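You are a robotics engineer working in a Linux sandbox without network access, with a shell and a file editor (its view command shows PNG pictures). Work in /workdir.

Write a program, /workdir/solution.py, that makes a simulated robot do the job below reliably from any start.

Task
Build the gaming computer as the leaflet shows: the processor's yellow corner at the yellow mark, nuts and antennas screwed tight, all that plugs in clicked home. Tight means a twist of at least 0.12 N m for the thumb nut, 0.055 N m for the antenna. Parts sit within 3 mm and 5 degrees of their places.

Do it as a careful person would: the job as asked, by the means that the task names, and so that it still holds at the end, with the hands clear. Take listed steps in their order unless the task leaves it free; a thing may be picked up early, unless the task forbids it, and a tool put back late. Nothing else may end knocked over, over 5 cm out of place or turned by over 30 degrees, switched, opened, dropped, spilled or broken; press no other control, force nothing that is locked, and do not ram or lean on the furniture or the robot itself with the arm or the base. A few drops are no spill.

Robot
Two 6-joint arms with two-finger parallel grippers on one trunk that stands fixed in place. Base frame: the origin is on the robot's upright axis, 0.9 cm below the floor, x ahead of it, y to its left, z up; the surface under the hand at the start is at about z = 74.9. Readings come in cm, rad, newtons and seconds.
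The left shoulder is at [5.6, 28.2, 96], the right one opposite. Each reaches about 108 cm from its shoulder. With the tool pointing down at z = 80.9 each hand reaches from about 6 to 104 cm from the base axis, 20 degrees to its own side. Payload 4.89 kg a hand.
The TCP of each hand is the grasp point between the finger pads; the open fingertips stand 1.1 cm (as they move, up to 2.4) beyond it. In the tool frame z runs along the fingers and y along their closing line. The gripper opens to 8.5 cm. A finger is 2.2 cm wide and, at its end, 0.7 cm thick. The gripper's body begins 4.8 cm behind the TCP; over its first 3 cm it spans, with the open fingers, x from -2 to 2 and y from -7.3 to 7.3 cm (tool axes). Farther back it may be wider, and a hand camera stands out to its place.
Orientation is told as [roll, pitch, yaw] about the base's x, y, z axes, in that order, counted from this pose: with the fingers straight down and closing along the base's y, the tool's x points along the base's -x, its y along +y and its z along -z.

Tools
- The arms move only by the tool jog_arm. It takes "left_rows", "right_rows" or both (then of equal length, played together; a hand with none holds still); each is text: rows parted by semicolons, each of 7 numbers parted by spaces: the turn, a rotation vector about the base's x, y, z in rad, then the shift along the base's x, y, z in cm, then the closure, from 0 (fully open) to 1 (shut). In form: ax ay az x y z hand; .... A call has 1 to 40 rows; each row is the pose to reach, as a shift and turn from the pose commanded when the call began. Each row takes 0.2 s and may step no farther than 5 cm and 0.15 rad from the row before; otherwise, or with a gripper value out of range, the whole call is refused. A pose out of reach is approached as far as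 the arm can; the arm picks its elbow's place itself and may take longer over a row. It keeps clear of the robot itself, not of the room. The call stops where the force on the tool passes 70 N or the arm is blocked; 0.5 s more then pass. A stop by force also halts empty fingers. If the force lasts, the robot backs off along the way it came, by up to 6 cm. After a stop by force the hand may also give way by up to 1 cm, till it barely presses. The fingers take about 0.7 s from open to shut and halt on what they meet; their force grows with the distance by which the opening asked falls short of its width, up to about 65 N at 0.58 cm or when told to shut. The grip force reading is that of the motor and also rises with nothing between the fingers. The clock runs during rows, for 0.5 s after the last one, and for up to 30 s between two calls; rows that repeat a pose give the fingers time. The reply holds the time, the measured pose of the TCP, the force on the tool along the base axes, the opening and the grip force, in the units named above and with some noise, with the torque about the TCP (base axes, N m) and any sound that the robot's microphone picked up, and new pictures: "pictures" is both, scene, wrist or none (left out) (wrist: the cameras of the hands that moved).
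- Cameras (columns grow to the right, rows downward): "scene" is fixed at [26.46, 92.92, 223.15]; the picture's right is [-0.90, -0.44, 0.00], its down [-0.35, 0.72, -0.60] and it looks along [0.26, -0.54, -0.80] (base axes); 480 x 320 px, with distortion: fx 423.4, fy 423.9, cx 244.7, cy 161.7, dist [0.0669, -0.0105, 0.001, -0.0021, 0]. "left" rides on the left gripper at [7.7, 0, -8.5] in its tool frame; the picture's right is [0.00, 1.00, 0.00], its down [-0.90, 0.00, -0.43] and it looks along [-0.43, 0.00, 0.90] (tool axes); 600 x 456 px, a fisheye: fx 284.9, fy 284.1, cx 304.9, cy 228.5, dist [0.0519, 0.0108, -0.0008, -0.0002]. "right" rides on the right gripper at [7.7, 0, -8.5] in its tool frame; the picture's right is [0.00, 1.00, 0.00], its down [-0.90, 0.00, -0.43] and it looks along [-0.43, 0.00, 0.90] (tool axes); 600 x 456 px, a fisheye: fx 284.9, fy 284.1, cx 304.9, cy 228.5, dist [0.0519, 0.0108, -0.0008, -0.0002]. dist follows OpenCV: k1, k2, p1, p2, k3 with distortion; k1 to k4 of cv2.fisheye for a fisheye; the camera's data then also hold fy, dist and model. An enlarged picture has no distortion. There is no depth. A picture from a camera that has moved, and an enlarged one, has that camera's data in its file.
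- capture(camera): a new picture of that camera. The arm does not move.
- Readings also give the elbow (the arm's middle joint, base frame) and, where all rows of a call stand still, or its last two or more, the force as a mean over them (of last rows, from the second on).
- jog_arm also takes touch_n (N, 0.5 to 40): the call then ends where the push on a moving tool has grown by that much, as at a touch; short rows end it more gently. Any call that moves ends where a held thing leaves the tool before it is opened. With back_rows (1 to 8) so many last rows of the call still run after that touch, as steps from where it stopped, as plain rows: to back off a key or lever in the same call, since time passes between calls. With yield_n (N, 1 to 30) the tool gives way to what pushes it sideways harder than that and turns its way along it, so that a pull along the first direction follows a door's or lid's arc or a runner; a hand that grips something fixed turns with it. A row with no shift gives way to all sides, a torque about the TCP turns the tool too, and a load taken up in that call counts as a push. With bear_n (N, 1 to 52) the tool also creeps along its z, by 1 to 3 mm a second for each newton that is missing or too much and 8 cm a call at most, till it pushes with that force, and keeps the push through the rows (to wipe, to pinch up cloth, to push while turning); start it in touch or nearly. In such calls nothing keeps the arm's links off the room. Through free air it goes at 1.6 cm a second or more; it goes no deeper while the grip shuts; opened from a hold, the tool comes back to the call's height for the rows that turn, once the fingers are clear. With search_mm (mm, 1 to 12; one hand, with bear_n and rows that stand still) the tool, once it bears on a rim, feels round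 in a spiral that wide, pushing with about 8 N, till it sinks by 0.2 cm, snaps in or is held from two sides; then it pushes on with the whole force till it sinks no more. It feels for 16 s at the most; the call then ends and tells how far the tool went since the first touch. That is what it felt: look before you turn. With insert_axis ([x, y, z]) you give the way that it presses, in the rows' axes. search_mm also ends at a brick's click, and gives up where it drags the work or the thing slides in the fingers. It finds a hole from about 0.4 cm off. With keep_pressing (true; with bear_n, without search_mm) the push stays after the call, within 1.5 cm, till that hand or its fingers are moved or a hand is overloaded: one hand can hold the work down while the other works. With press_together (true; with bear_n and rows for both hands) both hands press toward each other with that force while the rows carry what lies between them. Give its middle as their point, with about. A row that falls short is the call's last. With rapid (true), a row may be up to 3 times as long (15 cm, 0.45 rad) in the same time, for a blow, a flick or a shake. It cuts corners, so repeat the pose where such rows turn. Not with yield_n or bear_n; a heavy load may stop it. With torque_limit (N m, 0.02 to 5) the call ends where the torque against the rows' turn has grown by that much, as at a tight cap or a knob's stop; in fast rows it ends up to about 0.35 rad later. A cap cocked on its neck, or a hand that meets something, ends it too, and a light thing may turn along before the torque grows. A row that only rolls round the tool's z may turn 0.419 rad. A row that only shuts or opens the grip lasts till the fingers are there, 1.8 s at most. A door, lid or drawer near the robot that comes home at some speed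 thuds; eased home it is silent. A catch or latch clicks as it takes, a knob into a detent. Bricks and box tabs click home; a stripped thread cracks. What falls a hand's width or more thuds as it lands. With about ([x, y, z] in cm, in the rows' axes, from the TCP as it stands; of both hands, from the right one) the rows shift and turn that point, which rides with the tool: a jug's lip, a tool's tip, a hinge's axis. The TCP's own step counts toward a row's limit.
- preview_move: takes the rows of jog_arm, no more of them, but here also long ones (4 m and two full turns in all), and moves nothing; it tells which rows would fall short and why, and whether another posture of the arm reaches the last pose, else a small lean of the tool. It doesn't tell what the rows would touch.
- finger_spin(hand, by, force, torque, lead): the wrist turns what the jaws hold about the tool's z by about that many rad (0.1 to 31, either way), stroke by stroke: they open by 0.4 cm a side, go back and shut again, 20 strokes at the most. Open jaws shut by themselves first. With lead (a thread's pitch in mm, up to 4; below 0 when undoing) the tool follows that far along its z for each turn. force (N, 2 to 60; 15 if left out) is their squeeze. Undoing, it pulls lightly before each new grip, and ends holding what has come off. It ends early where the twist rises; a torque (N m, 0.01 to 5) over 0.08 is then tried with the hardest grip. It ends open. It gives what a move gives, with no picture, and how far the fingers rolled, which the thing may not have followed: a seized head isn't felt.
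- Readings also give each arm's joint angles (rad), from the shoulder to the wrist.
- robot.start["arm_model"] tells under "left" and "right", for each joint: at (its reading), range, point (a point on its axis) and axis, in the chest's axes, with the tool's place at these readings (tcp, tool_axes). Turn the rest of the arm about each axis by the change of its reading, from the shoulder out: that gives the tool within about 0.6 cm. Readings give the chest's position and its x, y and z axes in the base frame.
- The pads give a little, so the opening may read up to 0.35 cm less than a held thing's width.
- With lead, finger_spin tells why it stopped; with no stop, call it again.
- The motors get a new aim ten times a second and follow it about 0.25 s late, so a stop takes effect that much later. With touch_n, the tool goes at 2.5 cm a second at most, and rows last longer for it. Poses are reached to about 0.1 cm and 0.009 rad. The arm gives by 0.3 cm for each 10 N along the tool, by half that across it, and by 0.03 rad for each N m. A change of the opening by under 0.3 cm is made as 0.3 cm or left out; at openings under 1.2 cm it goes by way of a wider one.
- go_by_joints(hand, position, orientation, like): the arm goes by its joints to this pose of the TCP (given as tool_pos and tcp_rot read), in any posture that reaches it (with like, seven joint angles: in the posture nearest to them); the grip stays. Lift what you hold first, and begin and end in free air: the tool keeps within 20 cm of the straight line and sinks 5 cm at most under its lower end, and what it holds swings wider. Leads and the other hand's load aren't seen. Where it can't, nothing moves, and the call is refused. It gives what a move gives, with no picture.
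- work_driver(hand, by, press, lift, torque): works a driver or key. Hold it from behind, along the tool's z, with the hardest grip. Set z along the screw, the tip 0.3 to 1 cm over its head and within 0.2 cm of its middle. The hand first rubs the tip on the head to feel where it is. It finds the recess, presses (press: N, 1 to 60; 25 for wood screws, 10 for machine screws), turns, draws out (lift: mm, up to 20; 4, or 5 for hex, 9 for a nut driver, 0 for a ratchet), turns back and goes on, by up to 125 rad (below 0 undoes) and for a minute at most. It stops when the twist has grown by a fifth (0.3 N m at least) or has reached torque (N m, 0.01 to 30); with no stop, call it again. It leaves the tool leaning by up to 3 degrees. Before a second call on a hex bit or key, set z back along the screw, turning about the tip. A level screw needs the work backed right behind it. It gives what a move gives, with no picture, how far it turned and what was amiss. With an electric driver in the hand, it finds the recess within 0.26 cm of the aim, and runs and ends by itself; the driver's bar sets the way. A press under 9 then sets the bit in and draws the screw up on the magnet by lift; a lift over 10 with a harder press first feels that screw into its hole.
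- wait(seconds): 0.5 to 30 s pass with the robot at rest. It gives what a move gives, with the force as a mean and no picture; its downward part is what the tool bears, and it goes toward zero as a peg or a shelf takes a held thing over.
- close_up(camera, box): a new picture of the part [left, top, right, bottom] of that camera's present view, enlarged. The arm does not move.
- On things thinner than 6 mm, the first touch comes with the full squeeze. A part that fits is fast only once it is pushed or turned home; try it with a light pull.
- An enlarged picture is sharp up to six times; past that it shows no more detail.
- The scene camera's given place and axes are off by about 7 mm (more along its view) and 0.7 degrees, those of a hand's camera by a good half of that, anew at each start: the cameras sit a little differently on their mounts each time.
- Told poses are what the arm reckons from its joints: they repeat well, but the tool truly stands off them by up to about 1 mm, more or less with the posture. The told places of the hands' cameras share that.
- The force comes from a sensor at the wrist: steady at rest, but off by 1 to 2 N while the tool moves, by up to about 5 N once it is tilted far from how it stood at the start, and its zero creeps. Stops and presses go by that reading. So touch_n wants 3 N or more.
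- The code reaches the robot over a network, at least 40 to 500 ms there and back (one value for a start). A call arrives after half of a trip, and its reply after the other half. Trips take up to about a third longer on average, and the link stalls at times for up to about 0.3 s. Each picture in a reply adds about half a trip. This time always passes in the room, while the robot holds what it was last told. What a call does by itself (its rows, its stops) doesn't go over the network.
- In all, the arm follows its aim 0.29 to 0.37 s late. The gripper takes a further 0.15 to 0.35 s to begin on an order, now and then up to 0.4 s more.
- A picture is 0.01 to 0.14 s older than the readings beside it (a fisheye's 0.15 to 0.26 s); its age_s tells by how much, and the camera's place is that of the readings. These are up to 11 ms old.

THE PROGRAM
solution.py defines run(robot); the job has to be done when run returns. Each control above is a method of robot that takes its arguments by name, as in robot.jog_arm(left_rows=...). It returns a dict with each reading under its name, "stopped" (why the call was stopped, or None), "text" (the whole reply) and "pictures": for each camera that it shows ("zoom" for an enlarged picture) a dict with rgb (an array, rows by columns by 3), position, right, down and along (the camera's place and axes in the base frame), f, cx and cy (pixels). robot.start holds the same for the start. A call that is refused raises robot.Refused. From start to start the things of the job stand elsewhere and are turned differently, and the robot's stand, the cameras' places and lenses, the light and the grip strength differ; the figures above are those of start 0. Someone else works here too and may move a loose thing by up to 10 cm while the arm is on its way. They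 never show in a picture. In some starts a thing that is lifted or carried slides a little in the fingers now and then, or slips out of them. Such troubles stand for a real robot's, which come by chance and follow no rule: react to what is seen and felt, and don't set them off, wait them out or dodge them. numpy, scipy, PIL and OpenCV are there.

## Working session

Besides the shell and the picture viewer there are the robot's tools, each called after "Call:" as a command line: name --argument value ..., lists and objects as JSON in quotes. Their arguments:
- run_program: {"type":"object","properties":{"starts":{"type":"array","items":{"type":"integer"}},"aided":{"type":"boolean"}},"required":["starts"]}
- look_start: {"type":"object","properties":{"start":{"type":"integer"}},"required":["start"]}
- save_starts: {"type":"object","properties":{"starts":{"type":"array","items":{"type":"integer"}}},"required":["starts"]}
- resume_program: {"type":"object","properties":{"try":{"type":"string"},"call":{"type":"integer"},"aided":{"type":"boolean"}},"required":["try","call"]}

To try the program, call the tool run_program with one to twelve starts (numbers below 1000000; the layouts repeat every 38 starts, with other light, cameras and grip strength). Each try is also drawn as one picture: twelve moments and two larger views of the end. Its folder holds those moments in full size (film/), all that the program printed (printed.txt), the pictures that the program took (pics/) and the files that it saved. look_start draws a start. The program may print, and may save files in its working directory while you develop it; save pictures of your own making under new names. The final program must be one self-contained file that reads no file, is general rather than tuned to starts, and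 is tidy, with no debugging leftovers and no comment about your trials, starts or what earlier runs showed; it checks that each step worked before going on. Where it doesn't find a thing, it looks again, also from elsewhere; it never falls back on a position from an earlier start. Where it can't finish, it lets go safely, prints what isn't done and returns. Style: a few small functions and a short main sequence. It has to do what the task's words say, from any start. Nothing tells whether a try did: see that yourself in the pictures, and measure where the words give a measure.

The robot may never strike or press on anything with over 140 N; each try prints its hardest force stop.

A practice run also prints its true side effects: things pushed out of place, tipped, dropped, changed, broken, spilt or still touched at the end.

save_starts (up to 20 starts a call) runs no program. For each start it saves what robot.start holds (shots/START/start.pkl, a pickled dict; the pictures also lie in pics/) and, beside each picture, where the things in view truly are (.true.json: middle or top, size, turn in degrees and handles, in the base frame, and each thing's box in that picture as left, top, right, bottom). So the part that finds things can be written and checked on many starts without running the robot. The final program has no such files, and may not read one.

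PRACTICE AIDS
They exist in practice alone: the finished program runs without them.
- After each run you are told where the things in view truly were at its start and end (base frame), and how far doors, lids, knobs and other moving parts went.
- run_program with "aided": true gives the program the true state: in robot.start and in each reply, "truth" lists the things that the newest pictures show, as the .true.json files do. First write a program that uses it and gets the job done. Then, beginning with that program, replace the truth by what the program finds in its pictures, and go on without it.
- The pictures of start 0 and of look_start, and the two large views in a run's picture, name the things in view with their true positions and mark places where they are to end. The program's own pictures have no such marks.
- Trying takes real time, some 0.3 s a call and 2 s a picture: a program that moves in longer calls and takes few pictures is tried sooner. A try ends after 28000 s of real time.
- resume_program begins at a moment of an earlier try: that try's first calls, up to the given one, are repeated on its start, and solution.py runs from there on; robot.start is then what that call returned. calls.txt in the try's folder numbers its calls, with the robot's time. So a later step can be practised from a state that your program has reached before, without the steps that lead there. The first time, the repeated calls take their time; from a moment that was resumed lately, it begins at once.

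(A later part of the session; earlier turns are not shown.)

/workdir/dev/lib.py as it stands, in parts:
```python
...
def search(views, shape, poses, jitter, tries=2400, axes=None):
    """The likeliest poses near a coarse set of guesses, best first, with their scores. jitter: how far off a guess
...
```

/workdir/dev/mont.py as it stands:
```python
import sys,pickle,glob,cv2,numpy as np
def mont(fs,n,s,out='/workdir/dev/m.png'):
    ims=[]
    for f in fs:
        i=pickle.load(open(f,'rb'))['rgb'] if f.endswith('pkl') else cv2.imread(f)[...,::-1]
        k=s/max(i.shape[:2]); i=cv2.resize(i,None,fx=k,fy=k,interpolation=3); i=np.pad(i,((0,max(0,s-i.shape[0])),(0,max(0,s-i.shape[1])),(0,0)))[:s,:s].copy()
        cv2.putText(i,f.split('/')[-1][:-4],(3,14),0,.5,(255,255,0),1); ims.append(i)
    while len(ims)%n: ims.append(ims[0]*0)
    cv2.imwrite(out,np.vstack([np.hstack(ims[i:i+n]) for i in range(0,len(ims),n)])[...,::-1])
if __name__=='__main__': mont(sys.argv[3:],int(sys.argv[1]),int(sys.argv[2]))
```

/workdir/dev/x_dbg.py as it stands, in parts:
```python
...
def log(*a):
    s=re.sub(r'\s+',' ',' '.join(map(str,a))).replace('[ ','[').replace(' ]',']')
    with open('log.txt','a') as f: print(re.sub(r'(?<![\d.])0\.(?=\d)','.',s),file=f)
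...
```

Call:
run_program --starts '[6,17,10,0,9,13,18,21,23,24]' --aided true

```text
start 6: the program ran to its end; ended at 3002 s after 1336 calls; force stops 0; side effects: pc2 orange drive is still touched; picture: runs/023_start6/film.png
truly, at the start (base frame, cm): computer frame middle [87.7, 15.9, 75.6], turned -155.0 degrees; processor middle [72.6, 50.5, 74.8], turned -80.0 degrees; cooler middle [78.3, 40.5, 75.5], turned -80.0 degrees; thumb nut middle [77.6, 53.2, 75.9], turned -80.0 degrees; cooler fan middle [89.4, 45.5, 74.5], turned -80.0 degrees; antenna middle [89.7, 55.3, 77.9], turned -80.0 degrees; thumb nut middle [78.3, 49.1, 75.9], turned -80.0 degrees; cooler fan middle [90.5, 39.2, 74.5], turned -80.0 degrees; antenna middle [90.4, 51.1, 77.9], turned -80.0 degrees; small heat sink middle [84.0, 52.2, 74.5], turned -80.0 degrees; memory stick middle [88.4, -10.3, 75.7], turned -74.0 degrees; memory stick middle [89.4, -13.9, 75.7], turned -74.0 degrees; power module middle [86.9, -26.0, 75.5], turned -74.0 degrees; sound card middle [90.4, -25.1, 76.2], turned -74.0 degrees; graphics card middle [106.8, -7.6, 75.2], turned -77.0 degrees; purple drive middle [93.9, -23.6, 78.5], turned -74.0 degrees
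truly, at the end (base frame, cm): computer frame middle [88.5, 16.6, 75.6], turned -155.0 degrees; processor middle [96.5, 16.7, 75.9], turned -154.0 degrees; cooler middle [96.5, 16.6, 77.7], turned -155.0 degrees; thumb nut middle [77.6, 53.2, 75.9], turned -80.0 degrees; cooler fan middle [89.4, 45.5, 74.5], turned -80.0 degrees; antenna middle [89.7, 55.3, 77.9], turned -80.0 degrees; thumb nut middle [78.3, 49.1, 75.9], turned -80.0 degrees; cooler fan middle [90.5, 39.2, 74.5], turned -80.0 degrees; antenna middle [90.4, 51.1, 77.9], turned -80.0 degrees; small heat sink middle [93.6, 24.3, 76.2], turned -155.0 degrees; memory stick middle [82.9, -17.1, 75.8], turned -75.0 degrees; memory stick middle [83.8, -20.2, 75.7], turned -75.0 degrees; power module middle [84.2, 20.6, 76.9], turned 25.0 degrees; sound card middle [84.7, -31.4, 76.2], turned -75.0 degrees; graphics card middle [106.3, 5.3, 74.6], turned -110.0 degrees; purple drive middle [88.2, -29.9, 78.5], turned -75.0 degrees
Trying the processor again: it slipped out of the fingers
Trying the cooler again: it slipped out of the fingers
Trying the heat sink again: it slipped out of the fingers
Trying the power module again: it slipped out of the fingers
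Trying the graphics card again: too many looks
Trying the orange drive again: it slipped out of the fingers
Trying the orange drive again: the right arm has no free way
Trying the orange drive again: it does not go into its seat
Trying the orange drive again: it has slid in the fingers
Trying the orange drive again: it has slid in the fingers
el(other, tool)
    ~~~~~~~~~~~~^^^^^^^^^^^^^
  File "solution.py", line 2125, in travel
    _travel(b,arm,goal)
    ~~~~~~~^^^^^^^^^^^^
  File "solution.py", line 1012, in travel
    stopped = arm.jog([*tools, goal])
  File "solution.py", line 2036, in jog
    r=_jog(a,tools,**k); e=(a.tool-tools[-1])[:3,3]
  File "solution.py", line 490, in jog
    reply = self.read(self.robot.jog_arm(**{self.side + "_rows": text}, **options))
                      ~~~~~~~~~~~~~~~~~~^^^^^^^^^^^^^^^^^^^^^^^^^^^^^^^^^^^^^^^^^^
  File "solution.py", line 2063, in f
    if r.get('clock',0)>CAP: raise RuntimeError('clock cap')
                             ^^^^^^^^^^^^^^^^^^^^^^^^^^^^^^^
RuntimeError: clock cap

start 17: the program ran to its end; ended at 2142 s after 557 calls; force stops 0; side effects: none; picture: runs/023_start17/film.png
truly, at the start (base frame, cm): computer frame middle [81.6, 6.9, 75.4], turned -158.0 degrees; processor middle [64.3, 39.9, 74.6], turned -77.0 degrees; cooler middle [70.7, 30.3, 75.3], turned -77.0 degrees; thumb nut middle [69.2, 42.9, 75.7], turned -77.0 degrees; cooler fan middle [81.4, 35.9, 74.3], turned -77.0 degrees; antenna middle [81.1, 45.7, 77.7], turned -77.0 degrees; thumb nut middle [70.2, 38.8, 75.7], turned -77.0 degrees; cooler fan middle [82.9, 29.7, 74.3], turned -77.0 degrees; antenna middle [82.0, 41.5, 77.7], turned -77.0 degrees; small heat sink middle [75.6, 42.3, 74.3], turned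 -77.0 degrees; memory stick middle [83.5, -21.2, 75.5], turned -73.0 degrees; memory stick middle [84.7, -24.8, 75.5], turned -73.0 degrees; power module middle [82.6, -37.0, 75.3], turned -73.0 degrees; sound card middle [86.0, -35.9, 76.0], turned -73.0 degrees; graphics card middle [108.5, -27.9, 74.4], turned 84.0 degrees; purple drive middle [89.4, -34.4, 78.3], turned -73.0 degrees
truly, at the end (base frame, cm): computer frame middle [81.7, 6.8, 75.4], turned -157.0 degrees; processor middle [89.8, 6.5, 75.6], turned -158.0 degrees; cooler middle [89.8, 6.4, 77.5], turned 23.0 degrees; thumb nut middle [69.2, 42.9, 75.7], turned -77.0 degrees; cooler fan middle [81.4, 35.9, 74.3], turned -77.0 degrees; antenna middle [81.1, 45.7, 77.7], turned -77.0 degrees; thumb nut middle [70.1, 38.8, 75.7], turned -77.0 degrees; cooler fan middle [89.5, 11.1, 79.9], turned -138.0 degrees; antenna middle [82.1, 41.5, 77.7], turned -77.0 degrees; small heat sink middle [75.6, 42.3, 74.3], turned -77.0 degrees; memory stick middle [83.2, -21.1, 75.5], turned -71.0 degrees; memory stick middle [82.7, -10.0, 73.6], turned -101.0 degrees; power module middle [82.6, -36.9, 75.3], turned -72.0 degrees; sound card middle [85.9, -35.7, 76.0], turned -72.0 degrees; graphics card middle [113.1, -20.7, 74.4], turned 81.0 degrees; purple drive middle [71.1, 3.9, 79.6], turned -158.0 degrees
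Trying the processor again: it slipped out of the fingers
Trying the cooler again: it slipped out of the fingers
Trying the first fan again: it slipped out of the fingers
Trying the first fan again: too many looks
Trying the second memory stick again: it slipped out of the fingers
Trying the second memory stick again: no way to move it was found
Trying the second memory stick again: no way to move it was found
Trying the second memory stick again: no way to move it was found
Trying the second memory stick again: no way to move it was found
Trying the second memory stick again: no way to move it was found
Trying the second memory stick again: no way to move it was found
Trying the second memory stick again: no way to move it was found
Trying the second memory stick again: too many looks
Trying the graphics card again: no way to move it was found
Trying the graphics card again: no way to move it was found
Trying the graphics card again: no way to move it was found
Trying the graphics card again: no way to move it was found
Trying the graphics card again: no way to move it was found
Trying the graphics card again: no way to move it was found
Trying the graphics card again: too many looks
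Trying the purple drive again: it slipped out of the fingers
Trying the flash key again: it slipped out of the fingers
The computer is built.

start 10: the program ran to its end; ended at 3001 s after 734 calls; force stops 0; side effects: none; picture: runs/023_start10/film.png
truly, at the start (base frame, cm): computer frame middle [77.0, 5.5, 77.4], turned -74.0 degrees; processor middle [61.7, 43.4, 76.5], turned -79.0 degrees; cooler middle [68.2, 32.7, 77.2], turned -79.0 degrees; thumb nut middle [67.1, 46.6, 77.7], turned -79.0 degrees; cooler fan middle [80.2, 38.5, 76.2], turned -79.0 degrees; antenna middle [80.2, 49.1, 79.9], turned -79.0 degrees; thumb nut middle [68.0, 42.1, 77.7], turned -79.0 degrees; cooler fan middle [81.5, 31.6, 76.2], turned -79.0 degrees; antenna middle [81.1, 44.6, 79.9], turned -79.0 degrees; small heat sink middle [74.1, 45.6, 76.2], turned -79.0 degrees; memory stick middle [79.4, -17.8, 77.5], turned -78.0 degrees; memory stick middle [80.3, -21.8, 77.5], turned -78.0 degrees; power module middle [76.6, -34.8, 77.2], turned -78.0 degrees; sound card middle [80.4, -34.0, 78.0], turned -78.0 degrees; graphics card middle [105.9, -23.1, 76.2], turned 98.0 degrees; purple drive middle [84.4, -32.7, 80.5], turned -78.0 degrees
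truly, at the end (base frame, cm): computer frame middle [77.0, 5.5, 77.4], turned -74.0 degrees; processor middle [76.5, 23.6, 75.2], turned -170.0 degrees; cooler middle [78.4, 14.2, 79.6], turned -74.0 degrees; thumb nut middle [67.2, 46.5, 77.7], turned -80.0 degrees; cooler fan middle [80.2, 38.1, 76.2], turned -80.0 degrees; antenna middle [80.4, 48.7, 79.9], turned -80.0 degrees; thumb nut middle [76.9, 19.1, 80.7], turned -1.0 degrees; cooler fan middle [81.1, 14.9, 82.0], turned -74.0 degrees; antenna middle [81.2, 44.2, 79.9], turned -80.0 degrees; small heat sink middle [74.2, 45.4, 76.2], turned -80.0 degrees; memory stick middle [79.4, -17.8, 77.5], turned -78.0 degrees; memory stick middle [80.3, -21.8, 77.5], turned -78.0 degrees; power module middle [79.5, -25.7, 76.1], turned -91.0 degrees; sound card middle [80.4, -34.0, 78.0], turned -79.0 degrees; graphics card middle [107.7, -19.0, 76.2], turned 75.0 degrees; purple drive middle [78.9, -6.4, 82.0], turned 106.0 degrees
Trying the processor again: it slipped out of the fingers
Trying the processor again: the processor is not where it was
Trying the processor again: it slipped out of the fingers
Trying the processor again: too many looks
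Trying the first thumb nut again: it slipped out of the fingers
Trying the first fan again: it slipped out of the fingers
Trying the first fan again: too many looks
Trying the power module again: it slipped out of the fingers
Trying the power module again: too many looks
Trying the graphics card again: too many looks
Trying the purple drive again: it slipped out of the fingers
Trying the purple drive again: no way to move it was found
Trying the purple drive again: no way to move it was found
Trying the purple drive again: no way to move it was found
Trying the purple drive again: no way to move it was found
Trying the purple drive again: no way to move it was found
Trying the purple drive again: no way to move it was found
Trying the purple drive again: no way to move it was found
Trying the purple drive again: no way to move it was found
Trying the purple drive again: no way to move it was found
Trying the purple drive again: no way to move it was found
Trying the purple drive again: no way to move it was found
Trying the purple drive again: no way to move it was found
Trying the purple drive again: no way to move it was found
Trying the purple drive again: no way to move it was found
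Trying the purple drive again: no way to move it was found
Trying the purple drive again: no way to move it was found
Trying the purple drive again: no way to move it was found
Trying the flash key again: it slipped out of the fingers
travel(arm, tool)
    ~~~~~~~~~~~~^^^^^^^^^^^
  File "solution.py", line 2125, in travel
    _travel(b,arm,goal)
    ~~~~~~~^^^^^^^^^^^^
  File "solution.py", line 1012, in travel
    stopped = arm.jog([*tools, goal])
  File "solution.py", line 2036, in jog
    r=_jog(a,tools,**k); e=(a.tool-tools[-1])[:3,3]
  File "solution.py", line 490, in jog
    reply = self.read(self.robot.jog_arm(**{self.side + "_rows": text}, **options))
                      ~~~~~~~~~~~~~~~~~~^^^^^^^^^^^^^^^^^^^^^^^^^^^^^^^^^^^^^^^^^^
  File "solution.py", line 2063, in f
    if r.get('clock',0)>CAP: raise RuntimeError('clock cap')
                             ^^^^^^^^^^^^^^^^^^^^^^^^^^^^^^^
RuntimeError: clock cap

start 0: the program ran to its end; ended at 3003 s after 836 calls; force stops 0; side effects: pc2 purple drive is still touched; picture: runs/023_start0/film.png
truly, at the start (base frame, cm): computer frame middle [77.7, 2.2, 77.2], turned -90.0 degrees; processor middle [71.6, 38.6, 76.4], turned -93.0 degrees; cooler middle [75.4, 27.0, 77.0], turned -92.0 degrees; thumb nut middle [77.4, 40.4, 77.5], turned -93.0 degrees; cooler fan middle [88.0, 29.7, 76.1], turned -92.0 degrees; antenna middle [90.3, 39.9, 79.6], turned -93.0 degrees; thumb nut middle [77.2, 35.9, 77.5], turned -93.0 degrees; cooler fan middle [87.7, 22.9, 76.1], turned -92.0 degrees; antenna middle [90.2, 35.4, 79.6], turned -93.0 degrees; small heat sink middle [83.8, 37.8, 76.1], turned -93.0 degrees; memory stick middle [76.6, -19.7, 77.3], turned -88.0 degrees; memory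 stick middle [76.7, -23.6, 77.3], turned -88.0 degrees; power module middle [71.0, -35.4, 77.0], turned -88.0 degrees; sound card middle [74.8, -35.3, 77.8], turned -88.0 degrees; graphics card middle [95.2, -20.1, 78.5], turned -104.0 degrees; purple drive middle [78.8, -34.7, 80.3], turned -88.0 degrees
truly, at the end (base frame, cm): computer frame middle [77.6, 2.1, 77.2], turned -90.0 degrees; processor middle [81.3, 9.8, 77.4], turned -90.0 degrees; cooler middle [81.2, 9.9, 79.4], turned -90.0 degrees; thumb nut middle [77.4, 40.4, 77.5], turned -93.0 degrees; cooler fan middle [88.0, 29.7, 76.1], turned -92.0 degrees; antenna middle [90.3, 39.9, 79.6], turned -93.0 degrees; thumb nut middle [81.3, 14.8, 80.4], turned 132.0 degrees; cooler fan middle [86.3, 14.3, 79.5], turned 90.0 degrees; antenna middle [90.2, 35.4, 79.6], turned -93.0 degrees; small heat sink middle [83.8, 37.8, 76.1], turned -93.0 degrees; memory stick middle [74.3, -28.8, 77.3], turned -81.0 degrees; memory stick middle [80.9, -11.9, 79.0], turned -21.0 degrees; power module middle [70.9, -45.1, 77.0], turned -81.0 degrees; sound card middle [74.6, -44.5, 77.8], turned -81.0 degrees; graphics card middle [68.8, 10.4, 80.3], turned -90.0 degrees; purple drive middle [76.4, -9.4, 84.2], turned 90.0 degrees
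mory stick again: no way to move it was found
Trying the second memory stick again: no way to move it was found
Trying the second memory stick again: no way to move it was found
Trying the second memory stick again: too many looks
Trying the graphics card again: the right tray is not where it was
Trying the graphics card again: no way to move it was found
Trying the graphics card again: no way to move it was found
Trying the graphics card again: no way to move it was found
Trying the graphics card again: no way to move it was found
Trying the graphics card again: no way to move it was found
Trying the graphics card again: no way to move it was found
Trying the graphics card again: no way to move it was found
Trying the graphics card again: no way to move it was found
Trying the graphics card again: no way to move it was found
Trying the graphics card again: no way to move it was found
Trying the graphics card again: no way to move it was found
Trying the graphics card again: no way to move it was found
Trying the graphics card again: no way to move it was found
Trying the graphics card again: no way to move it was found
Trying the graphics card again: no way to move it was found
Trying the purple drive again: it slipped out of the fingers
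Trying the purple drive again: it does not go into its seat
Trying the purple drive again: it does not go into its seat
Trying the purple drive again: it does not go into its seat
Trying the purple drive again: it does not go into its seat
Trying the purple drive again: it does not go into its seat
Trying the purple drive again: it does not go into its seat
Trying the purple drive again: it does not go into its seat
Trying the purple drive again: it does not go into its seat
Trying the purple drive again: it does not go into its seat
ution.py", line 520, in press
    self.jog(about(self.aim[:3, 3], change) @ self.aim, bear_n=force, insert_axis=[0, 0, -1])
    ~~~~~~~~^^^^^^^^^^^^^^^^^^^^^^^^^^^^^^^^^^^^^^^^^^^^^^^^^^^^^^^^^^^^^^^^^^^^^^^^^^^^^^^^^
  File "solution.py", line 2036, in jog
    r=_jog(a,tools,**k); e=(a.tool-tools[-1])[:3,3]
  File "solution.py", line 490, in jog
    reply = self.read(self.robot.jog_arm(**{self.side + "_rows": text}, **options))
                      ~~~~~~~~~~~~~~~~~~^^^^^^^^^^^^^^^^^^^^^^^^^^^^^^^^^^^^^^^^^^
  File "solution.py", line 2063, in f
    if r.get('clock',0)>CAP: raise RuntimeError('clock cap')
                             ^^^^^^^^^^^^^^^^^^^^^^^^^^^^^^^
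RuntimeError: clock cap

start 9: the program ran to its end; ended at 2623 s after 757 calls; force stops 0; side effects: none; picture: runs/023_start9/film.png
truly, at the start (base frame, cm): computer frame middle [82.9, -2.4, 76.1], turned -3.0 degrees; processor middle [73.2, 38.4, 75.3], turned -92.0 degrees; cooler middle [77.1, 27.1, 76.0], turned -92.0 degrees; thumb nut middle [78.9, 40.2, 76.4], turned -92.0 degrees; cooler fan middle [89.3, 29.9, 75.0], turned -92.0 degrees; antenna middle [91.6, 39.8, 78.5], turned -92.0 degrees; thumb nut middle [78.8, 35.8, 76.4], turned -92.0 degrees; cooler fan middle [89.1, 23.3, 75.0], turned -92.0 degrees; antenna middle [91.5, 35.4, 78.5], turned -92.0 degrees; small heat sink middle [85.2, 37.9, 75.0], turned -92.0 degrees; memory stick middle [79.0, -19.3, 76.2], turned -88.0 degrees; memory stick middle [79.1, -23.2, 76.2], turned -88.0 degrees; power module middle [73.6, -34.8, 76.0], turned -88.0 degrees; sound card middle [77.3, -34.7, 76.8], turned -88.0 degrees; graphics card middle [97.8, -29.7, 77.4], turned -110.0 degrees; purple drive middle [81.2, -34.1, 79.1], turned -88.0 degrees
truly, at the end (base frame, cm): computer frame middle [82.7, -2.2, 76.1], turned -4.0 degrees; processor middle [74.2, 35.7, 75.0], turned 126.0 degrees; cooler middle [75.4, 1.8, 78.3], turned -4.0 degrees; thumb nut middle [78.9, 40.2, 76.4], turned -92.0 degrees; cooler fan middle [89.3, 30.0, 75.0], turned -92.0 degrees; antenna middle [91.6, 39.8, 78.5], turned -92.0 degrees; thumb nut middle [70.5, 2.1, 79.3], turned 100.0 degrees; cooler fan middle [75.5, 4.5, 80.4], turned -4.0 degrees; antenna middle [68.6, 7.0, 81.6], turned -35.0 degrees; small heat sink middle [85.2, 37.9, 75.0], turned -92.0 degrees; memory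 stick middle [79.0, -19.3, 76.2], turned -88.0 degrees; memory stick middle [83.0, -16.1, 75.4], turned 92.0 degrees; power module middle [73.6, -34.8, 76.0], turned -88.0 degrees; sound card middle [77.3, -34.6, 76.8], turned -88.0 degrees; graphics card middle [74.1, -10.3, 79.2], turned -4.0 degrees; purple drive middle [81.2, -34.1, 79.1], turned -88.0 degrees
Trying the processor again: it slipped out of the fingers
Trying the processor again: the fingers met something on the way to it
Trying the processor again: the fingers met something on the way to it
Trying the processor again: the fingers met something on the way to it
Trying the processor again: the fingers met something on the way to it
Trying the processor again: the fingers met something on the way to it
Trying the processor again: the fingers met something on the way to it
Trying the processor again: the fingers met something on the way to it
Trying the processor again: too many looks
Trying the first thumb nut again: it slipped out of the fingers
Trying the first fan again: it slipped out of the fingers
Trying the second memory stick again: it slipped out of the fingers
Trying the second memory stick again: the fingers met something on the way to it
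Trying the second memory stick again: the fingers met something on the way to it
Trying the second memory stick again: the fingers met something on the way to it
Trying the second memory stick again: the fingers met something on the way to it
Trying the second memory stick again: the fingers met something on the way to it
Trying the second memory stick again: the fingers met something on the way to it
Trying the second memory stick again: the fingers met something on the way to it
Trying the second memory stick again: the fingers met something on the way to it
Trying the second memory stick again: too many looks
Trying the graphics card again: it does not go into its seat
Trying the teal drive again: it slipped out of the fingers
Trying the first antenna again: it slipped out of the fingers
The computer is built.

start 13: the program ran to its end; ended at 3001 s after 1455 calls; force stops 0; side effects: pc2 fan2 is still touched; picture: runs/023_start13/film.png
truly, at the start (base frame, cm): computer frame middle [83.2, -11.9, 76.9], turned -82.0 degrees; processor middle [73.3, 30.7, 76.0], turned -97.0 degrees; cooler middle [76.1, 18.8, 76.7], turned -97.0 degrees; thumb nut middle [79.2, 32.0, 77.2], turned -97.0 degrees; cooler fan middle [88.8, 20.6, 75.7], turned -97.0 degrees; antenna middle [92.0, 30.4, 79.3], turned -97.0 degrees; thumb nut middle [78.7, 27.5, 77.2], turned -97.0 degrees; cooler fan middle [88.0, 13.9, 75.7], turned -97.0 degrees; antenna middle [91.5, 25.9, 79.3], turned -97.0 degrees; small heat sink middle [85.4, 29.0, 75.7], turned -97.0 degrees; memory stick middle [74.6, -34.9, 77.0], turned -89.0 degrees; memory stick middle [74.6, -38.9, 77.0], turned -89.0 degrees; power module middle [68.8, -50.6, 76.7], turned -89.0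 degrees; sound card middle [72.6, -50.5, 77.5], turned -89.0 degrees; graphics card middle [100.5, -45.3, 75.8], turned -98.0 degrees; purple drive middle [76.5, -50.0, 79.9], turned -89.0 degrees
truly, at the end (base frame, cm): computer frame middle [81.5, -12.3, 76.9], turned -77.0 degrees; processor middle [83.1, -4.0, 77.1], turned -76.0 degrees; cooler middle [83.1, -3.9, 79.1], turned -77.0 degrees; thumb nut middle [79.2, 32.0, 77.2], turned -97.0 degrees; cooler fan middle [88.8, 20.6, 75.7], turned -97.0 degrees; antenna middle [92.0, 30.4, 79.3], turned -97.0 degrees; thumb nut middle [78.7, 27.5, 77.2], turned -97.0 degrees; cooler fan middle [85.8, -3.3, 81.3], turned 13.0 degrees; antenna middle [91.5, 25.9, 79.3], turned -97.0 degrees; small heat sink middle [85.4, 29.0, 75.7], turned -97.0 degrees; memory stick middle [74.6, -34.9, 77.0], turned -89.0 degrees; memory stick middle [74.6, -38.9, 77.0], turned -89.0 degrees; power module middle [68.8, -50.6, 76.7], turned -89.0 degrees; sound card middle [72.6, -50.5, 77.5], turned -89.0 degrees; graphics card middle [100.5, -45.3, 75.8], turned -98.0 degrees; purple drive middle [76.5, -50.0, 79.9], turned -89.0 degrees
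Trying the processor again: it slipped out of the fingers
Trying the processor again: it has slid in the fingers
Trying the cooler again: it slipped out of the fingers
Trying the first fan again: it slipped out of the fingers
ution.py", line 520, in press
    self.jog(about(self.aim[:3, 3], change) @ self.aim, bear_n=force, insert_axis=[0, 0, -1])
    ~~~~~~~~^^^^^^^^^^^^^^^^^^^^^^^^^^^^^^^^^^^^^^^^^^^^^^^^^^^^^^^^^^^^^^^^^^^^^^^^^^^^^^^^^
  File "solution.py", line 2036, in jog
    r=_jog(a,tools,**k); e=(a.tool-tools[-1])[:3,3]
  File "solution.py", line 490, in jog
    reply = self.read(self.robot.jog_arm(**{self.side + "_rows": text}, **options))
                      ~~~~~~~~~~~~~~~~~~^^^^^^^^^^^^^^^^^^^^^^^^^^^^^^^^^^^^^^^^^^
  File "solution.py", line 2063, in f
    if r.get('clock',0)>CAP: raise RuntimeError('clock cap')
                             ^^^^^^^^^^^^^^^^^^^^^^^^^^^^^^^
RuntimeError: clock cap

start 18: the program ran to its end; ended at 1878 s after 547 calls; force stops 0; side effects: none; picture: runs/023_start18/film.png
truly, at the start (base frame, cm): computer frame middle [84.1, 1.2, 76.1], turned -141.0 degrees; processor middle [75.0, 39.7, 75.2], turned -88.0 degrees; cooler middle [79.9, 28.1, 75.9], turned -88.0 degrees; thumb nut middle [80.8, 42.0, 76.4], turned -88.0 degrees; cooler fan middle [92.6, 32.0, 74.9], turned -88.0 degrees; antenna middle [94.2, 42.6, 78.6], turned -88.0 degrees; thumb nut middle [81.0, 37.4, 76.4], turned -88.0 degrees; cooler fan middle [92.9, 25.0, 74.9], turned -88.0 degrees; antenna middle [94.4, 38.0, 78.6], turned -88.0 degrees; small heat sink middle [87.6, 40.0, 74.9], turned -88.0 degrees; memory stick middle [82.5, -23.2, 76.2], turned -88.0 degrees; memory stick middle [82.7, -27.3, 76.2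], turned -88.0 degrees; power module middle [77.0, -39.5, 75.9], turned -88.0 degrees; sound card middle [80.9, -39.4, 76.8], turned -88.0 degrees; graphics card middle [96.9, -30.0, 77.7], turned -88.0 degrees; purple drive middle [85.0, -38.7, 79.3], turned -88.0 degrees
truly, at the end (base frame, cm): computer frame middle [83.8, 1.1, 76.1], turned -141.0 degrees; processor middle [92.3, 3.3, 76.3], turned -141.0 degrees; cooler middle [92.3, 3.4, 78.4], turned -141.0 degrees; thumb nut middle [80.8, 42.0, 76.4], turned -88.0 degrees; cooler fan middle [92.6, 32.0, 74.9], turned -88.0 degrees; antenna middle [94.2, 42.6, 78.6], turned -88.0 degrees; thumb nut middle [81.0, 37.4, 76.4], turned -88.0 degrees; cooler fan middle [92.9, 25.0, 74.9], turned -88.0 degrees; antenna middle [101.3, 4.1, 81.9], turned -34.0 degrees; small heat sink middle [87.3, 10.6, 76.8], turned 39.0 degrees; memory stick middle [82.5, -23.2, 76.2], turned -88.0 degrees; memory stick middle [82.6, -3.3, 77.8], turned -141.0 degrees; power module middle [77.0, -39.5, 75.9], turned -88.0 degrees; sound card middle [80.9, -39.4, 76.8], turned -88.0 degrees; graphics card middle [84.6, 13.6, 79.3], turned -141.0 degrees; purple drive middle [85.0, -38.7, 79.3], turned -88.0 degrees
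Trying the processor again: it slipped out of the fingers
Trying the cooler again: it slipped out of the fingers
Trying the heat sink again: it slipped out of the fingers
Trying the second memory stick again: it slipped out of the fingers
Trying the orange drive again: it slipped out of the fingers
Trying the orange drive again: too many looks
Trying the first antenna again: it slipped out of the fingers
Trying the first antenna again: the right arm has no free way
Trying the first antenna again: the first antenna is not where it was
The computer is built.

start 21: the program ran to its end; ended at 3001 s after 1227 calls; force stops 0; side effects: pc2 purple drive is still touched; picture: runs/023_start21/film.png
truly, at the start (base frame, cm): computer frame middle [89.0, -7.7, 76.7], turned 71.0 degrees; processor middle [81.1, 32.4, 75.9], turned -101.0 degrees; cooler middle [83.0, 21.2, 76.5], turned -101.0 degrees; thumb nut middle [86.7, 33.2, 77.0], turned -101.0 degrees; cooler fan middle [94.9, 21.9, 75.6], turned -101.0 degrees; antenna middle [98.5, 30.8, 79.0], turned -101.0 degrees; thumb nut middle [85.9, 29.1, 77.0], turned -101.0 degrees; cooler fan middle [93.7, 15.8, 75.6], turned -101.0 degrees; antenna middle [97.7, 26.8, 79.0], turned -101.0 degrees; small heat sink middle [92.3, 30.0, 75.6], turned -101.0 degrees; memory stick middle [75.3, -30.6, 76.8], turned -98.0 degrees; memory stick middle [74.8, -34.3, 76.8], turned -98.0 degrees; power module middle [67.8, -44.2, 76.5], turned -98.0 degrees; sound card middle [71.2, -44.7, 77.3], turned -98.0 degrees; graphics card middle [97.2, -37.9, 75.7], turned 96.0 degrees; purple drive middle [75.0, -44.7, 79.6], turned -98.0 degrees
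truly, at the end (base frame, cm): 
Trying the processor again: it slipped out of the fingers
Trying the processor again: the jaws did not get it
Trying the processor again: the jaws did not get it
Trying the processor again: the processor is not where it was
Trying the processor again: the jaws did not get it
Trying the processor again: it is not to be made out in the fingers
Trying the processor again: no way to move it was found
Trying the processor again: no way to move it was found
Trying the processor again: no way to move it was found
Trying the processor again: too many looks
Trying the cooler again: it slipped out of the fingers
Trying the heat sink again: it slipped out of the fingers
Trying the sound card again: it slipped out of the fingers
Trying the sound card again: the right arm has no free way
Trying the purple drive again: it slipped out of the fingers
Trying the purple drive again: the right arm has no free way
Trying the purple drive again: the right arm has no free way
Trying the purple drive again: it does not go into its seat
Trying the purple drive again: it has slid in the fingers
Trying the purple drive again: it has slid in the fingers
^^^^^^^^^^^^^^^^^^^^^^^^^^^^^^^^^^^^^^^^^^^^^
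  File "solution.py", line 2125, in travel
    _travel(b,arm,goal)
    ~~~~~~~^^^^^^^^^^^^
  File "solution.py", line 1012, in travel
    stopped = arm.jog([*tools, goal])
  File "solution.py", line 2036, in jog
    r=_jog(a,tools,**k); e=(a.tool-tools[-1])[:3,3]
  File "solution.py", line 490, in jog
    reply = self.read(self.robot.jog_arm(**{self.side + "_rows": text}, **options))
                      ~~~~~~~~~~~~~~~~~~^^^^^^^^^^^^^^^^^^^^^^^^^^^^^^^^^^^^^^^^^^
  File "solution.py", line 2063, in f
    if r.get('clock',0)>CAP: raise RuntimeError('clock cap')
                             ^^^^^^^^^^^^^^^^^^^^^^^^^^^^^^^
RuntimeError: clock cap

start 23: the program ran to its end; ended at 1895 s after 492 calls; force stops 0; side effects: none; picture: runs/023_start23/film.png
truly, at the start (base frame, cm): computer frame middle [78.5, 2.5, 77.2], turned 90.0 degrees; processor middle [67.1, 41.9, 76.3], turned -87.0 degrees; cooler middle [71.7, 31.0, 77.0], turned -87.0 degrees; thumb nut middle [72.6, 44.1, 77.5], turned -87.0 degrees; cooler fan middle [83.6, 34.7, 76.1], turned -87.0 degrees; antenna middle [85.1, 44.6, 79.5], turned -87.0 degrees; thumb nut middle [72.8, 39.8, 77.5], turned -87.0 degrees; cooler fan middle [83.9, 28.2, 76.1], turned -87.0 degrees; antenna middle [85.3, 40.3, 79.5], turned -87.0 degrees; small heat sink middle [79.0, 42.2, 76.1], turned -87.0 degrees; memory stick middle [82.2, -20.1, 77.3], turned -79.0 degrees; memory stick middle [82.9, -23.9, 77.3], turned -79.0 degrees; power module middle [79.4, -36.1, 77.0], turned -79.0 degrees; sound card middle [83.0, -35.4, 77.8], turned -79.0 degrees; graphics card middle [103.0, -17.9, 76.1], turned 113.0 degrees; purple drive middle [86.7, -34.1, 80.2], turned -79.0 degrees
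truly, at the end (base frame, cm): computer frame middle [78.5, 2.4, 77.2], turned 90.0 degrees; processor middle [75.0, -5.1, 77.4], turned 90.0 degrees; cooler middle [75.0, -5.1, 79.3], turned -90.0 degrees; thumb nut middle [72.6, 44.1, 77.5], turned -87.0 degrees; cooler fan middle [83.6, 34.7, 76.1], turned -87.0 degrees; antenna middle [85.1, 44.6, 79.5], turned -87.0 degrees; thumb nut middle [72.8, 39.8, 77.5], turned -87.0 degrees; cooler fan middle [83.9, 28.2, 76.1], turned -87.0 degrees; antenna middle [85.3, 40.3, 79.5], turned -87.0 degrees; small heat sink middle [83.3, -5.8, 77.8], turned 90.0 degrees; memory stick middle [85.3, -28.7, 77.3], turned -77.0 degrees; memory stick middle [83.2, -20.5, 75.9], turned 103.0 degrees; power module middle [82.9, -44.3, 77.0], turned -77.0 degrees; sound card middle [86.5, -43.5, 77.8], turned -77.0 degrees; graphics card middle [101.0, -14.5, 76.1], turned 119.0 degrees; purple drive middle [91.9, -40.8, 81.7], turned -77.0 degrees
the fingers met something on the way to it
Trying the graphics card again: the fingers met something on the way to it
Trying the graphics card again: the fingers met something on the way to it
Trying the graphics card again: the fingers met something on the way to it
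Trying the graphics card again: the fingers met something on the way to it
Trying the graphics card again: the fingers met something on the way to it
Trying the graphics card again: the fingers met something on the way to it
Trying the graphics card again: too many looks
Trying the purple drive again: it slipped out of the fingers
Trying the purple drive again: the right arm has no free way
Trying the purple drive again: the right arm has no free way
Trying the purple drive again: the right arm has no free way
Trying the purple drive again: the right arm has no free way
Trying the purple drive again: the right arm has no free way
Trying the purple drive again: the right arm has no free way
Trying the purple drive again: the right arm has no free way
Trying the purple drive again: the right arm has no free way
Trying the purple drive again: the right arm has no free way
Trying the purple drive again: too many looks
Clearing the right hand: the right arm has no free way
Trying the first antenna again: the right arm has no free way
Trying the first antenna again: the right arm has no free way
Trying the first antenna again: the right arm has no free way
Trying the first antenna again: the right arm has no free way
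Trying the first antenna again: the right arm has no free way
Trying the first antenna again: the right arm has no free way
Trying the first antenna again: the right arm has no free way
Trying the first antenna again: the right arm has no free way
Trying the first antenna again: the right arm has no free way
Trying the first antenna again: the right arm has no free way
Trying the first antenna again: the right arm has no free way
Trying the first antenna again: the right arm has no free way
Trying the first antenna again: the right arm has no free way
Trying the first antenna again: the right arm has no free way
Trying the first antenna again: the right arm has no free way
Trying the first antenna again: the right arm has no free way
Trying the first antenna again: the right arm has no free way
Trying the first antenna again: the right arm has no free way
Clearing the right hand: the right arm has no free way
The computer is built.
Clearing the right hand: the right arm has no free way

start 24: the program ran to its end; ended at 3017 s after 878 calls; force stops 0; side effects: none; picture: runs/023_start24/film.png
truly, at the start (base frame, cm): computer frame middle [81.2, -8.6, 75.5], turned 76.0 degrees; processor middle [79.6, 32.2, 74.6], turned -105.0 degrees; cooler middle [80.8, 19.8, 75.4], turned -105.0 degrees; thumb nut middle [85.8, 32.6, 75.8], turned -105.0 degrees; cooler fan middle [93.9, 19.8, 74.3], turned -105.0 degrees; antenna middle [98.5, 29.2, 78.0], turned -105.0 degrees; thumb nut middle [84.6, 28.2, 75.8], turned -105.0 degrees; cooler fan middle [92.1, 13.2, 74.3], turned -105.0 degrees; antenna middle [97.3, 24.8, 78.0], turned -105.0 degrees; small heat sink middle [91.6, 28.8, 74.3], turned -105.0 degrees; memory stick middle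 [72.0, -29.1, 75.6], turned -102.0 degrees; memory stick middle [71.2, -33.1, 75.6], turned -102.0 degrees; power module middle [62.9, -43.4, 75.4], turned -102.0 degrees; sound card middle [66.6, -44.2, 76.2], turned -102.0 degrees; graphics card middle [88.5, -49.3, 75.0], turned -102.0 degrees; purple drive middle [70.7, -44.5, 78.6], turned -102.0 degrees
truly, at the end (base frame, cm): computer frame middle [81.4, -8.6, 75.5], turned 76.0 degrees; processor middle [75.9, -15.4, 75.8], turned 76.0 degrees; cooler middle [75.9, -15.4, 77.8], turned 76.0 degrees; thumb nut middle [85.8, 32.6, 75.8], turned -105.0 degrees; cooler fan middle [93.9, 19.8, 74.3], turned -105.0 degrees; antenna middle [98.5, 29.2, 78.0], turned -105.0 degrees; thumb nut middle [75.5, -11.2, 76.9], turned -98.0 degrees; cooler fan middle [73.3, -14.8, 80.0], turned 76.0 degrees; antenna middle [97.3, 24.9, 78.0], turned -109.0 degrees; small heat sink middle [91.6, 28.8, 74.3], turned -105.0 degrees; memory stick middle [70.3, -41.2, 75.6], turned -97.0 degrees; memory stick middle [72.7, -33.5, 74.3], turned 83.0 degrees; power module middle [62.3, -56.2, 75.4], turned -97.0 degrees; sound card middle [66.1, -56.7, 76.2], turned -97.0 degrees; graphics card middle [88.1, -18.9, 78.6], turned 76.0 degrees; purple drive middle [70.2, -56.7, 78.6], turned -97.0 degrees
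Trying the processor again: it slipped out of the fingers
Trying the first thumb nut again: it slipped out of the fingers
Trying the first thumb nut again: it slipped out of the fingers
Trying the first thumb nut again: it slipped out of the fingers
Trying the first thumb nut again: no way to move it was found
Trying the first thumb nut again: no way to move it was found
Trying the first thumb nut again: too many looks
Trying the first fan again: it slipped out of the fingers
Trying the second memory stick again: it slipped out of the fingers
Trying the second memory stick again: no way to move it was found
Trying the second memory stick again: no way to move it was found
Trying the second memory stick again: no way to move it was found
Trying the second memory stick again: no way to move it was found
Trying the second memory stick again: no way to move it was found
Trying the second memory stick again: no way to move it was found
Trying the second memory stick again: too many looks
Trying the teal drive again: it slipped out of the fingers
Trying the first antenna again: it slipped out of the fingers
travel(arm, tool)
    ~~~~~~~~~~~~^^^^^^^^^^^
  File "solution.py", line 2125, in travel
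    _travel(b,arm,goal)
    ~~~~~~~^^^^^^^^^^^^
  File "solution.py", line 1012, in travel
    stopped = arm.jog([*tools, goal])
  File "solution.py", line 2036, in jog
    r=_jog(a,tools,**k); e=(a.tool-tools[-1])[:3,3]
  File "solution.py", line 490, in jog
    reply = self.read(self.robot.jog_arm(**{self.side + "_rows": text}, **options))
                      ~~~~~~~~~~~~~~~~~~^^^^^^^^^^^^^^^^^^^^^^^^^^^^^^^^^^^^^^^^^^
  File "solution.py", line 2063, in f
    if r.get('clock',0)>CAP: raise RuntimeError('clock cap')
                             ^^^^^^^^^^^^^^^^^^^^^^^^^^^^^^^
RuntimeError: clock cap
```

```bash
cd /workdir && cat > dev/brief.py <<'EOF'
import sys,re,os,itertools
# one line per part: plans, presses, offsets, troubles
V=os.environ.get('V')
for run in sys.argv[1:]:
    print('##',run); out=[]; t=''
    def flush():
        s=' '.join(out)
        for _ in range(2): s=re.sub(r'( .{4,60}?)\1{1,}',r'\1…',s)
        if s: print(s)
    for l in open(run+'/log.txt'):
        l=l.strip()
        if l.startswith('====='): flush(); w=l.split(); out=[w[-2][:5]+' '+w[-1]+':']
        elif l.startswith('plan'): w=l.split(); z=re.search(r'z \[(.*?)\]',l); out.append('%s-%s'%(w[1][0].upper(),w[2][:5])+(z.group(1).split()[2] if z and V else ''))
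        elif l.startswith('aside') and V: w=l.split(); out.append('A('+w[1].split('/')[-1]+' '+w[2].split('/')[-1]+')')
        elif l.startswith('sharpen'): out.append('S%d'%(100*max(float(x) for x in re.findall(r'/(-?[\d.]+)',l))) if V else 'S')
        elif l.startswith('height') and V: out.append('h'+l.split()[2])
        elif l.startswith('offset') and V: out.append('o'+l[7:l.index(']')+1])
        elif l.startswith('stroke') and V: out.append('%d'%(100*float(l.split()[1])))
        elif re.match('TROUBLE|CRASH',l): out.append('**'+(l.split()[1] if V else '')+' '.join(l.split()[-3:])+';')
        elif re.match(r'\d+ \d+s',l):
            t=l.split()[1]; m=re.search(r'bear_n=(\d+)',l)
            if m and V: out.append('p'+m.group(1))
            m=re.search(r"heard': '(\w+)",l)
            if m: out.append(m.group(1).upper())
            if 'leant' in l: out.append('LEANT')
    out.append(t); flush()
EOF
python dev/brief.py runs/023* | grep -E '##|GAVE|cap|LEANT' | sed 's/\*\*of the fingers;/D/g; s/ S S/ S/g; s/\*\*too many looks; \*\*[0-9]* GAVE UP/X/; s/\*\*it was found;/NOWAY/g;s/\*\*way to it;/MET/g' | cut -c1-250
```

```text
## runs/023_start0
fan 198: L-mount D S S… S X;
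stick 280: R-mount D S R-drag MET S R-drag… S NOWAY…… X;
card 394: S S… S R-shove S… S S… S R-hand_ L-mount SNAP R-drag **where it was; NOWAY… **527 GAVE UP;
drive 528: R-mount THUD D S S R-mount **into its seat;… S R-hand_ L-mount **into its seat; S… L-mount **RuntimeError: clock cap; 2995s
## runs/023_start10
proce 24: L-mount D S L-drag… S L-shove **where it was; S S… L-hand_ D X;
fan 292: L-mount THUD D S S… S X;
modul 377: R-mount THUD D S S… S R-shove… S S… X;
card 479: S R-shove S R-drag S R-shove… S R-drag… X;
drive 657: R-mount THUD D S R-mount SNAP NOWAY… **700 GAVE UP;
key 701: R-mount D S S S **RuntimeError: clock cap; 2979s
## runs/023_start13
fan 165: L-mount D S L-mount R-mount… **RuntimeError: clock cap; 2999s
## runs/023_start17
fan 150: L-mount D S S… S X;
stick 237: R-mount THUD D S R-drag… S NOWAY…… S NOWAY… X;
card 345: S R-shove… S NOWAY… X;
## runs/023_start18
drive 285: R-mount THUD D S S… X;
## runs/023_start21
proce 24: L-set_d D S R-hand_ L-hand_ **not get it;… L-hand_ **where it was; L-hand_ **not get it; L-hand_ **in the fingers; S L-drag S NOWAY… S S NOWAY S S… X;
drive 480: R-mount D **no free way;… S R-hand_ L-hand_ R-mount **into its seat; R-mount L-mount… **in the fingers; L-mount…… **RuntimeError: clock cap; 2999s
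## runs/023_start23
stick 228: R-mount D S S R-drag… S NOWAY… X;
card 341: S R-shove S L-shove MET…… S L-shove MET X;
drive 482: R-mount THUD D **no free way;… X;
anten 492: L-mount **no free way;… **492 GAVE UP; 1895s
## runs/023_start24
nut 92: L-mount D S R-set_d R-mount D S S L-set_d R-mount THUD D S S R-drag S S NOWAY… X;
stick 383: R-mount D S R-drag… S S NOWAY…… X;
anten 811: L-mount THUD D S S… **RuntimeError: clock cap; 2992s
## runs/023_start6
card 207: S R-drag S R-shove… S L-shove S R-shove… S R-drag S L-shove… X;
drive 383: R-mount THUD D **no free way; S S R-hand_ L-mount **into its seat; L-mount… **in the fingers;… L-mount… **RuntimeError: clock cap; 2993s
## runs/023_start9
proce 24: L-mount D S S L-drag MET… S X;
stick 365: R-mount D S S R-drag MET… X;
```

```bash
cd /workdir && cat > dev/after.py <<'EOF'
# overlay of the located part before its first plan after a drop (or of the first looks): run:partword[:which]
import sys,re,glob
from mont import mont
fs=[]
for arg in sys.argv[3:]:
    run,word,*w=arg.split(':'); run='runs/'+run.replace('_','_start'); on=d=False; n=0; S=[]
    for l in open(run+'/log.txt'):
        m=re.match(r'(\d+) \d+s',l)
        if m: n=int(m.group(1))
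        if l.startswith('====='):
            if d: break
            on=word in l
        if on and 'slipped' in l and not d: d=n
        if d and l.startswith('plan'): break
    F=[f for f in sorted(glob.glob(run+'/s[0-9]*.jpg')) if d<int(re.search(r'/s(\d+)',f).group(1))<=n+1]
    fs+=[F[int(i)] for i in (w or [-1])]
mont(fs,int(sys.argv[1]),int(sys.argv[2]))
EOF
python dev/after.py 4 400 023_0:fan:0 023_10:fan:0 023_17:fan:0 023_18:drive:0 023_24:anten:0 023_0:stick 023_17:stick 023_23:stick 023_24:stick 023_9:stick 023_10:proc 023_9:proc
```

```text
(no output)
```

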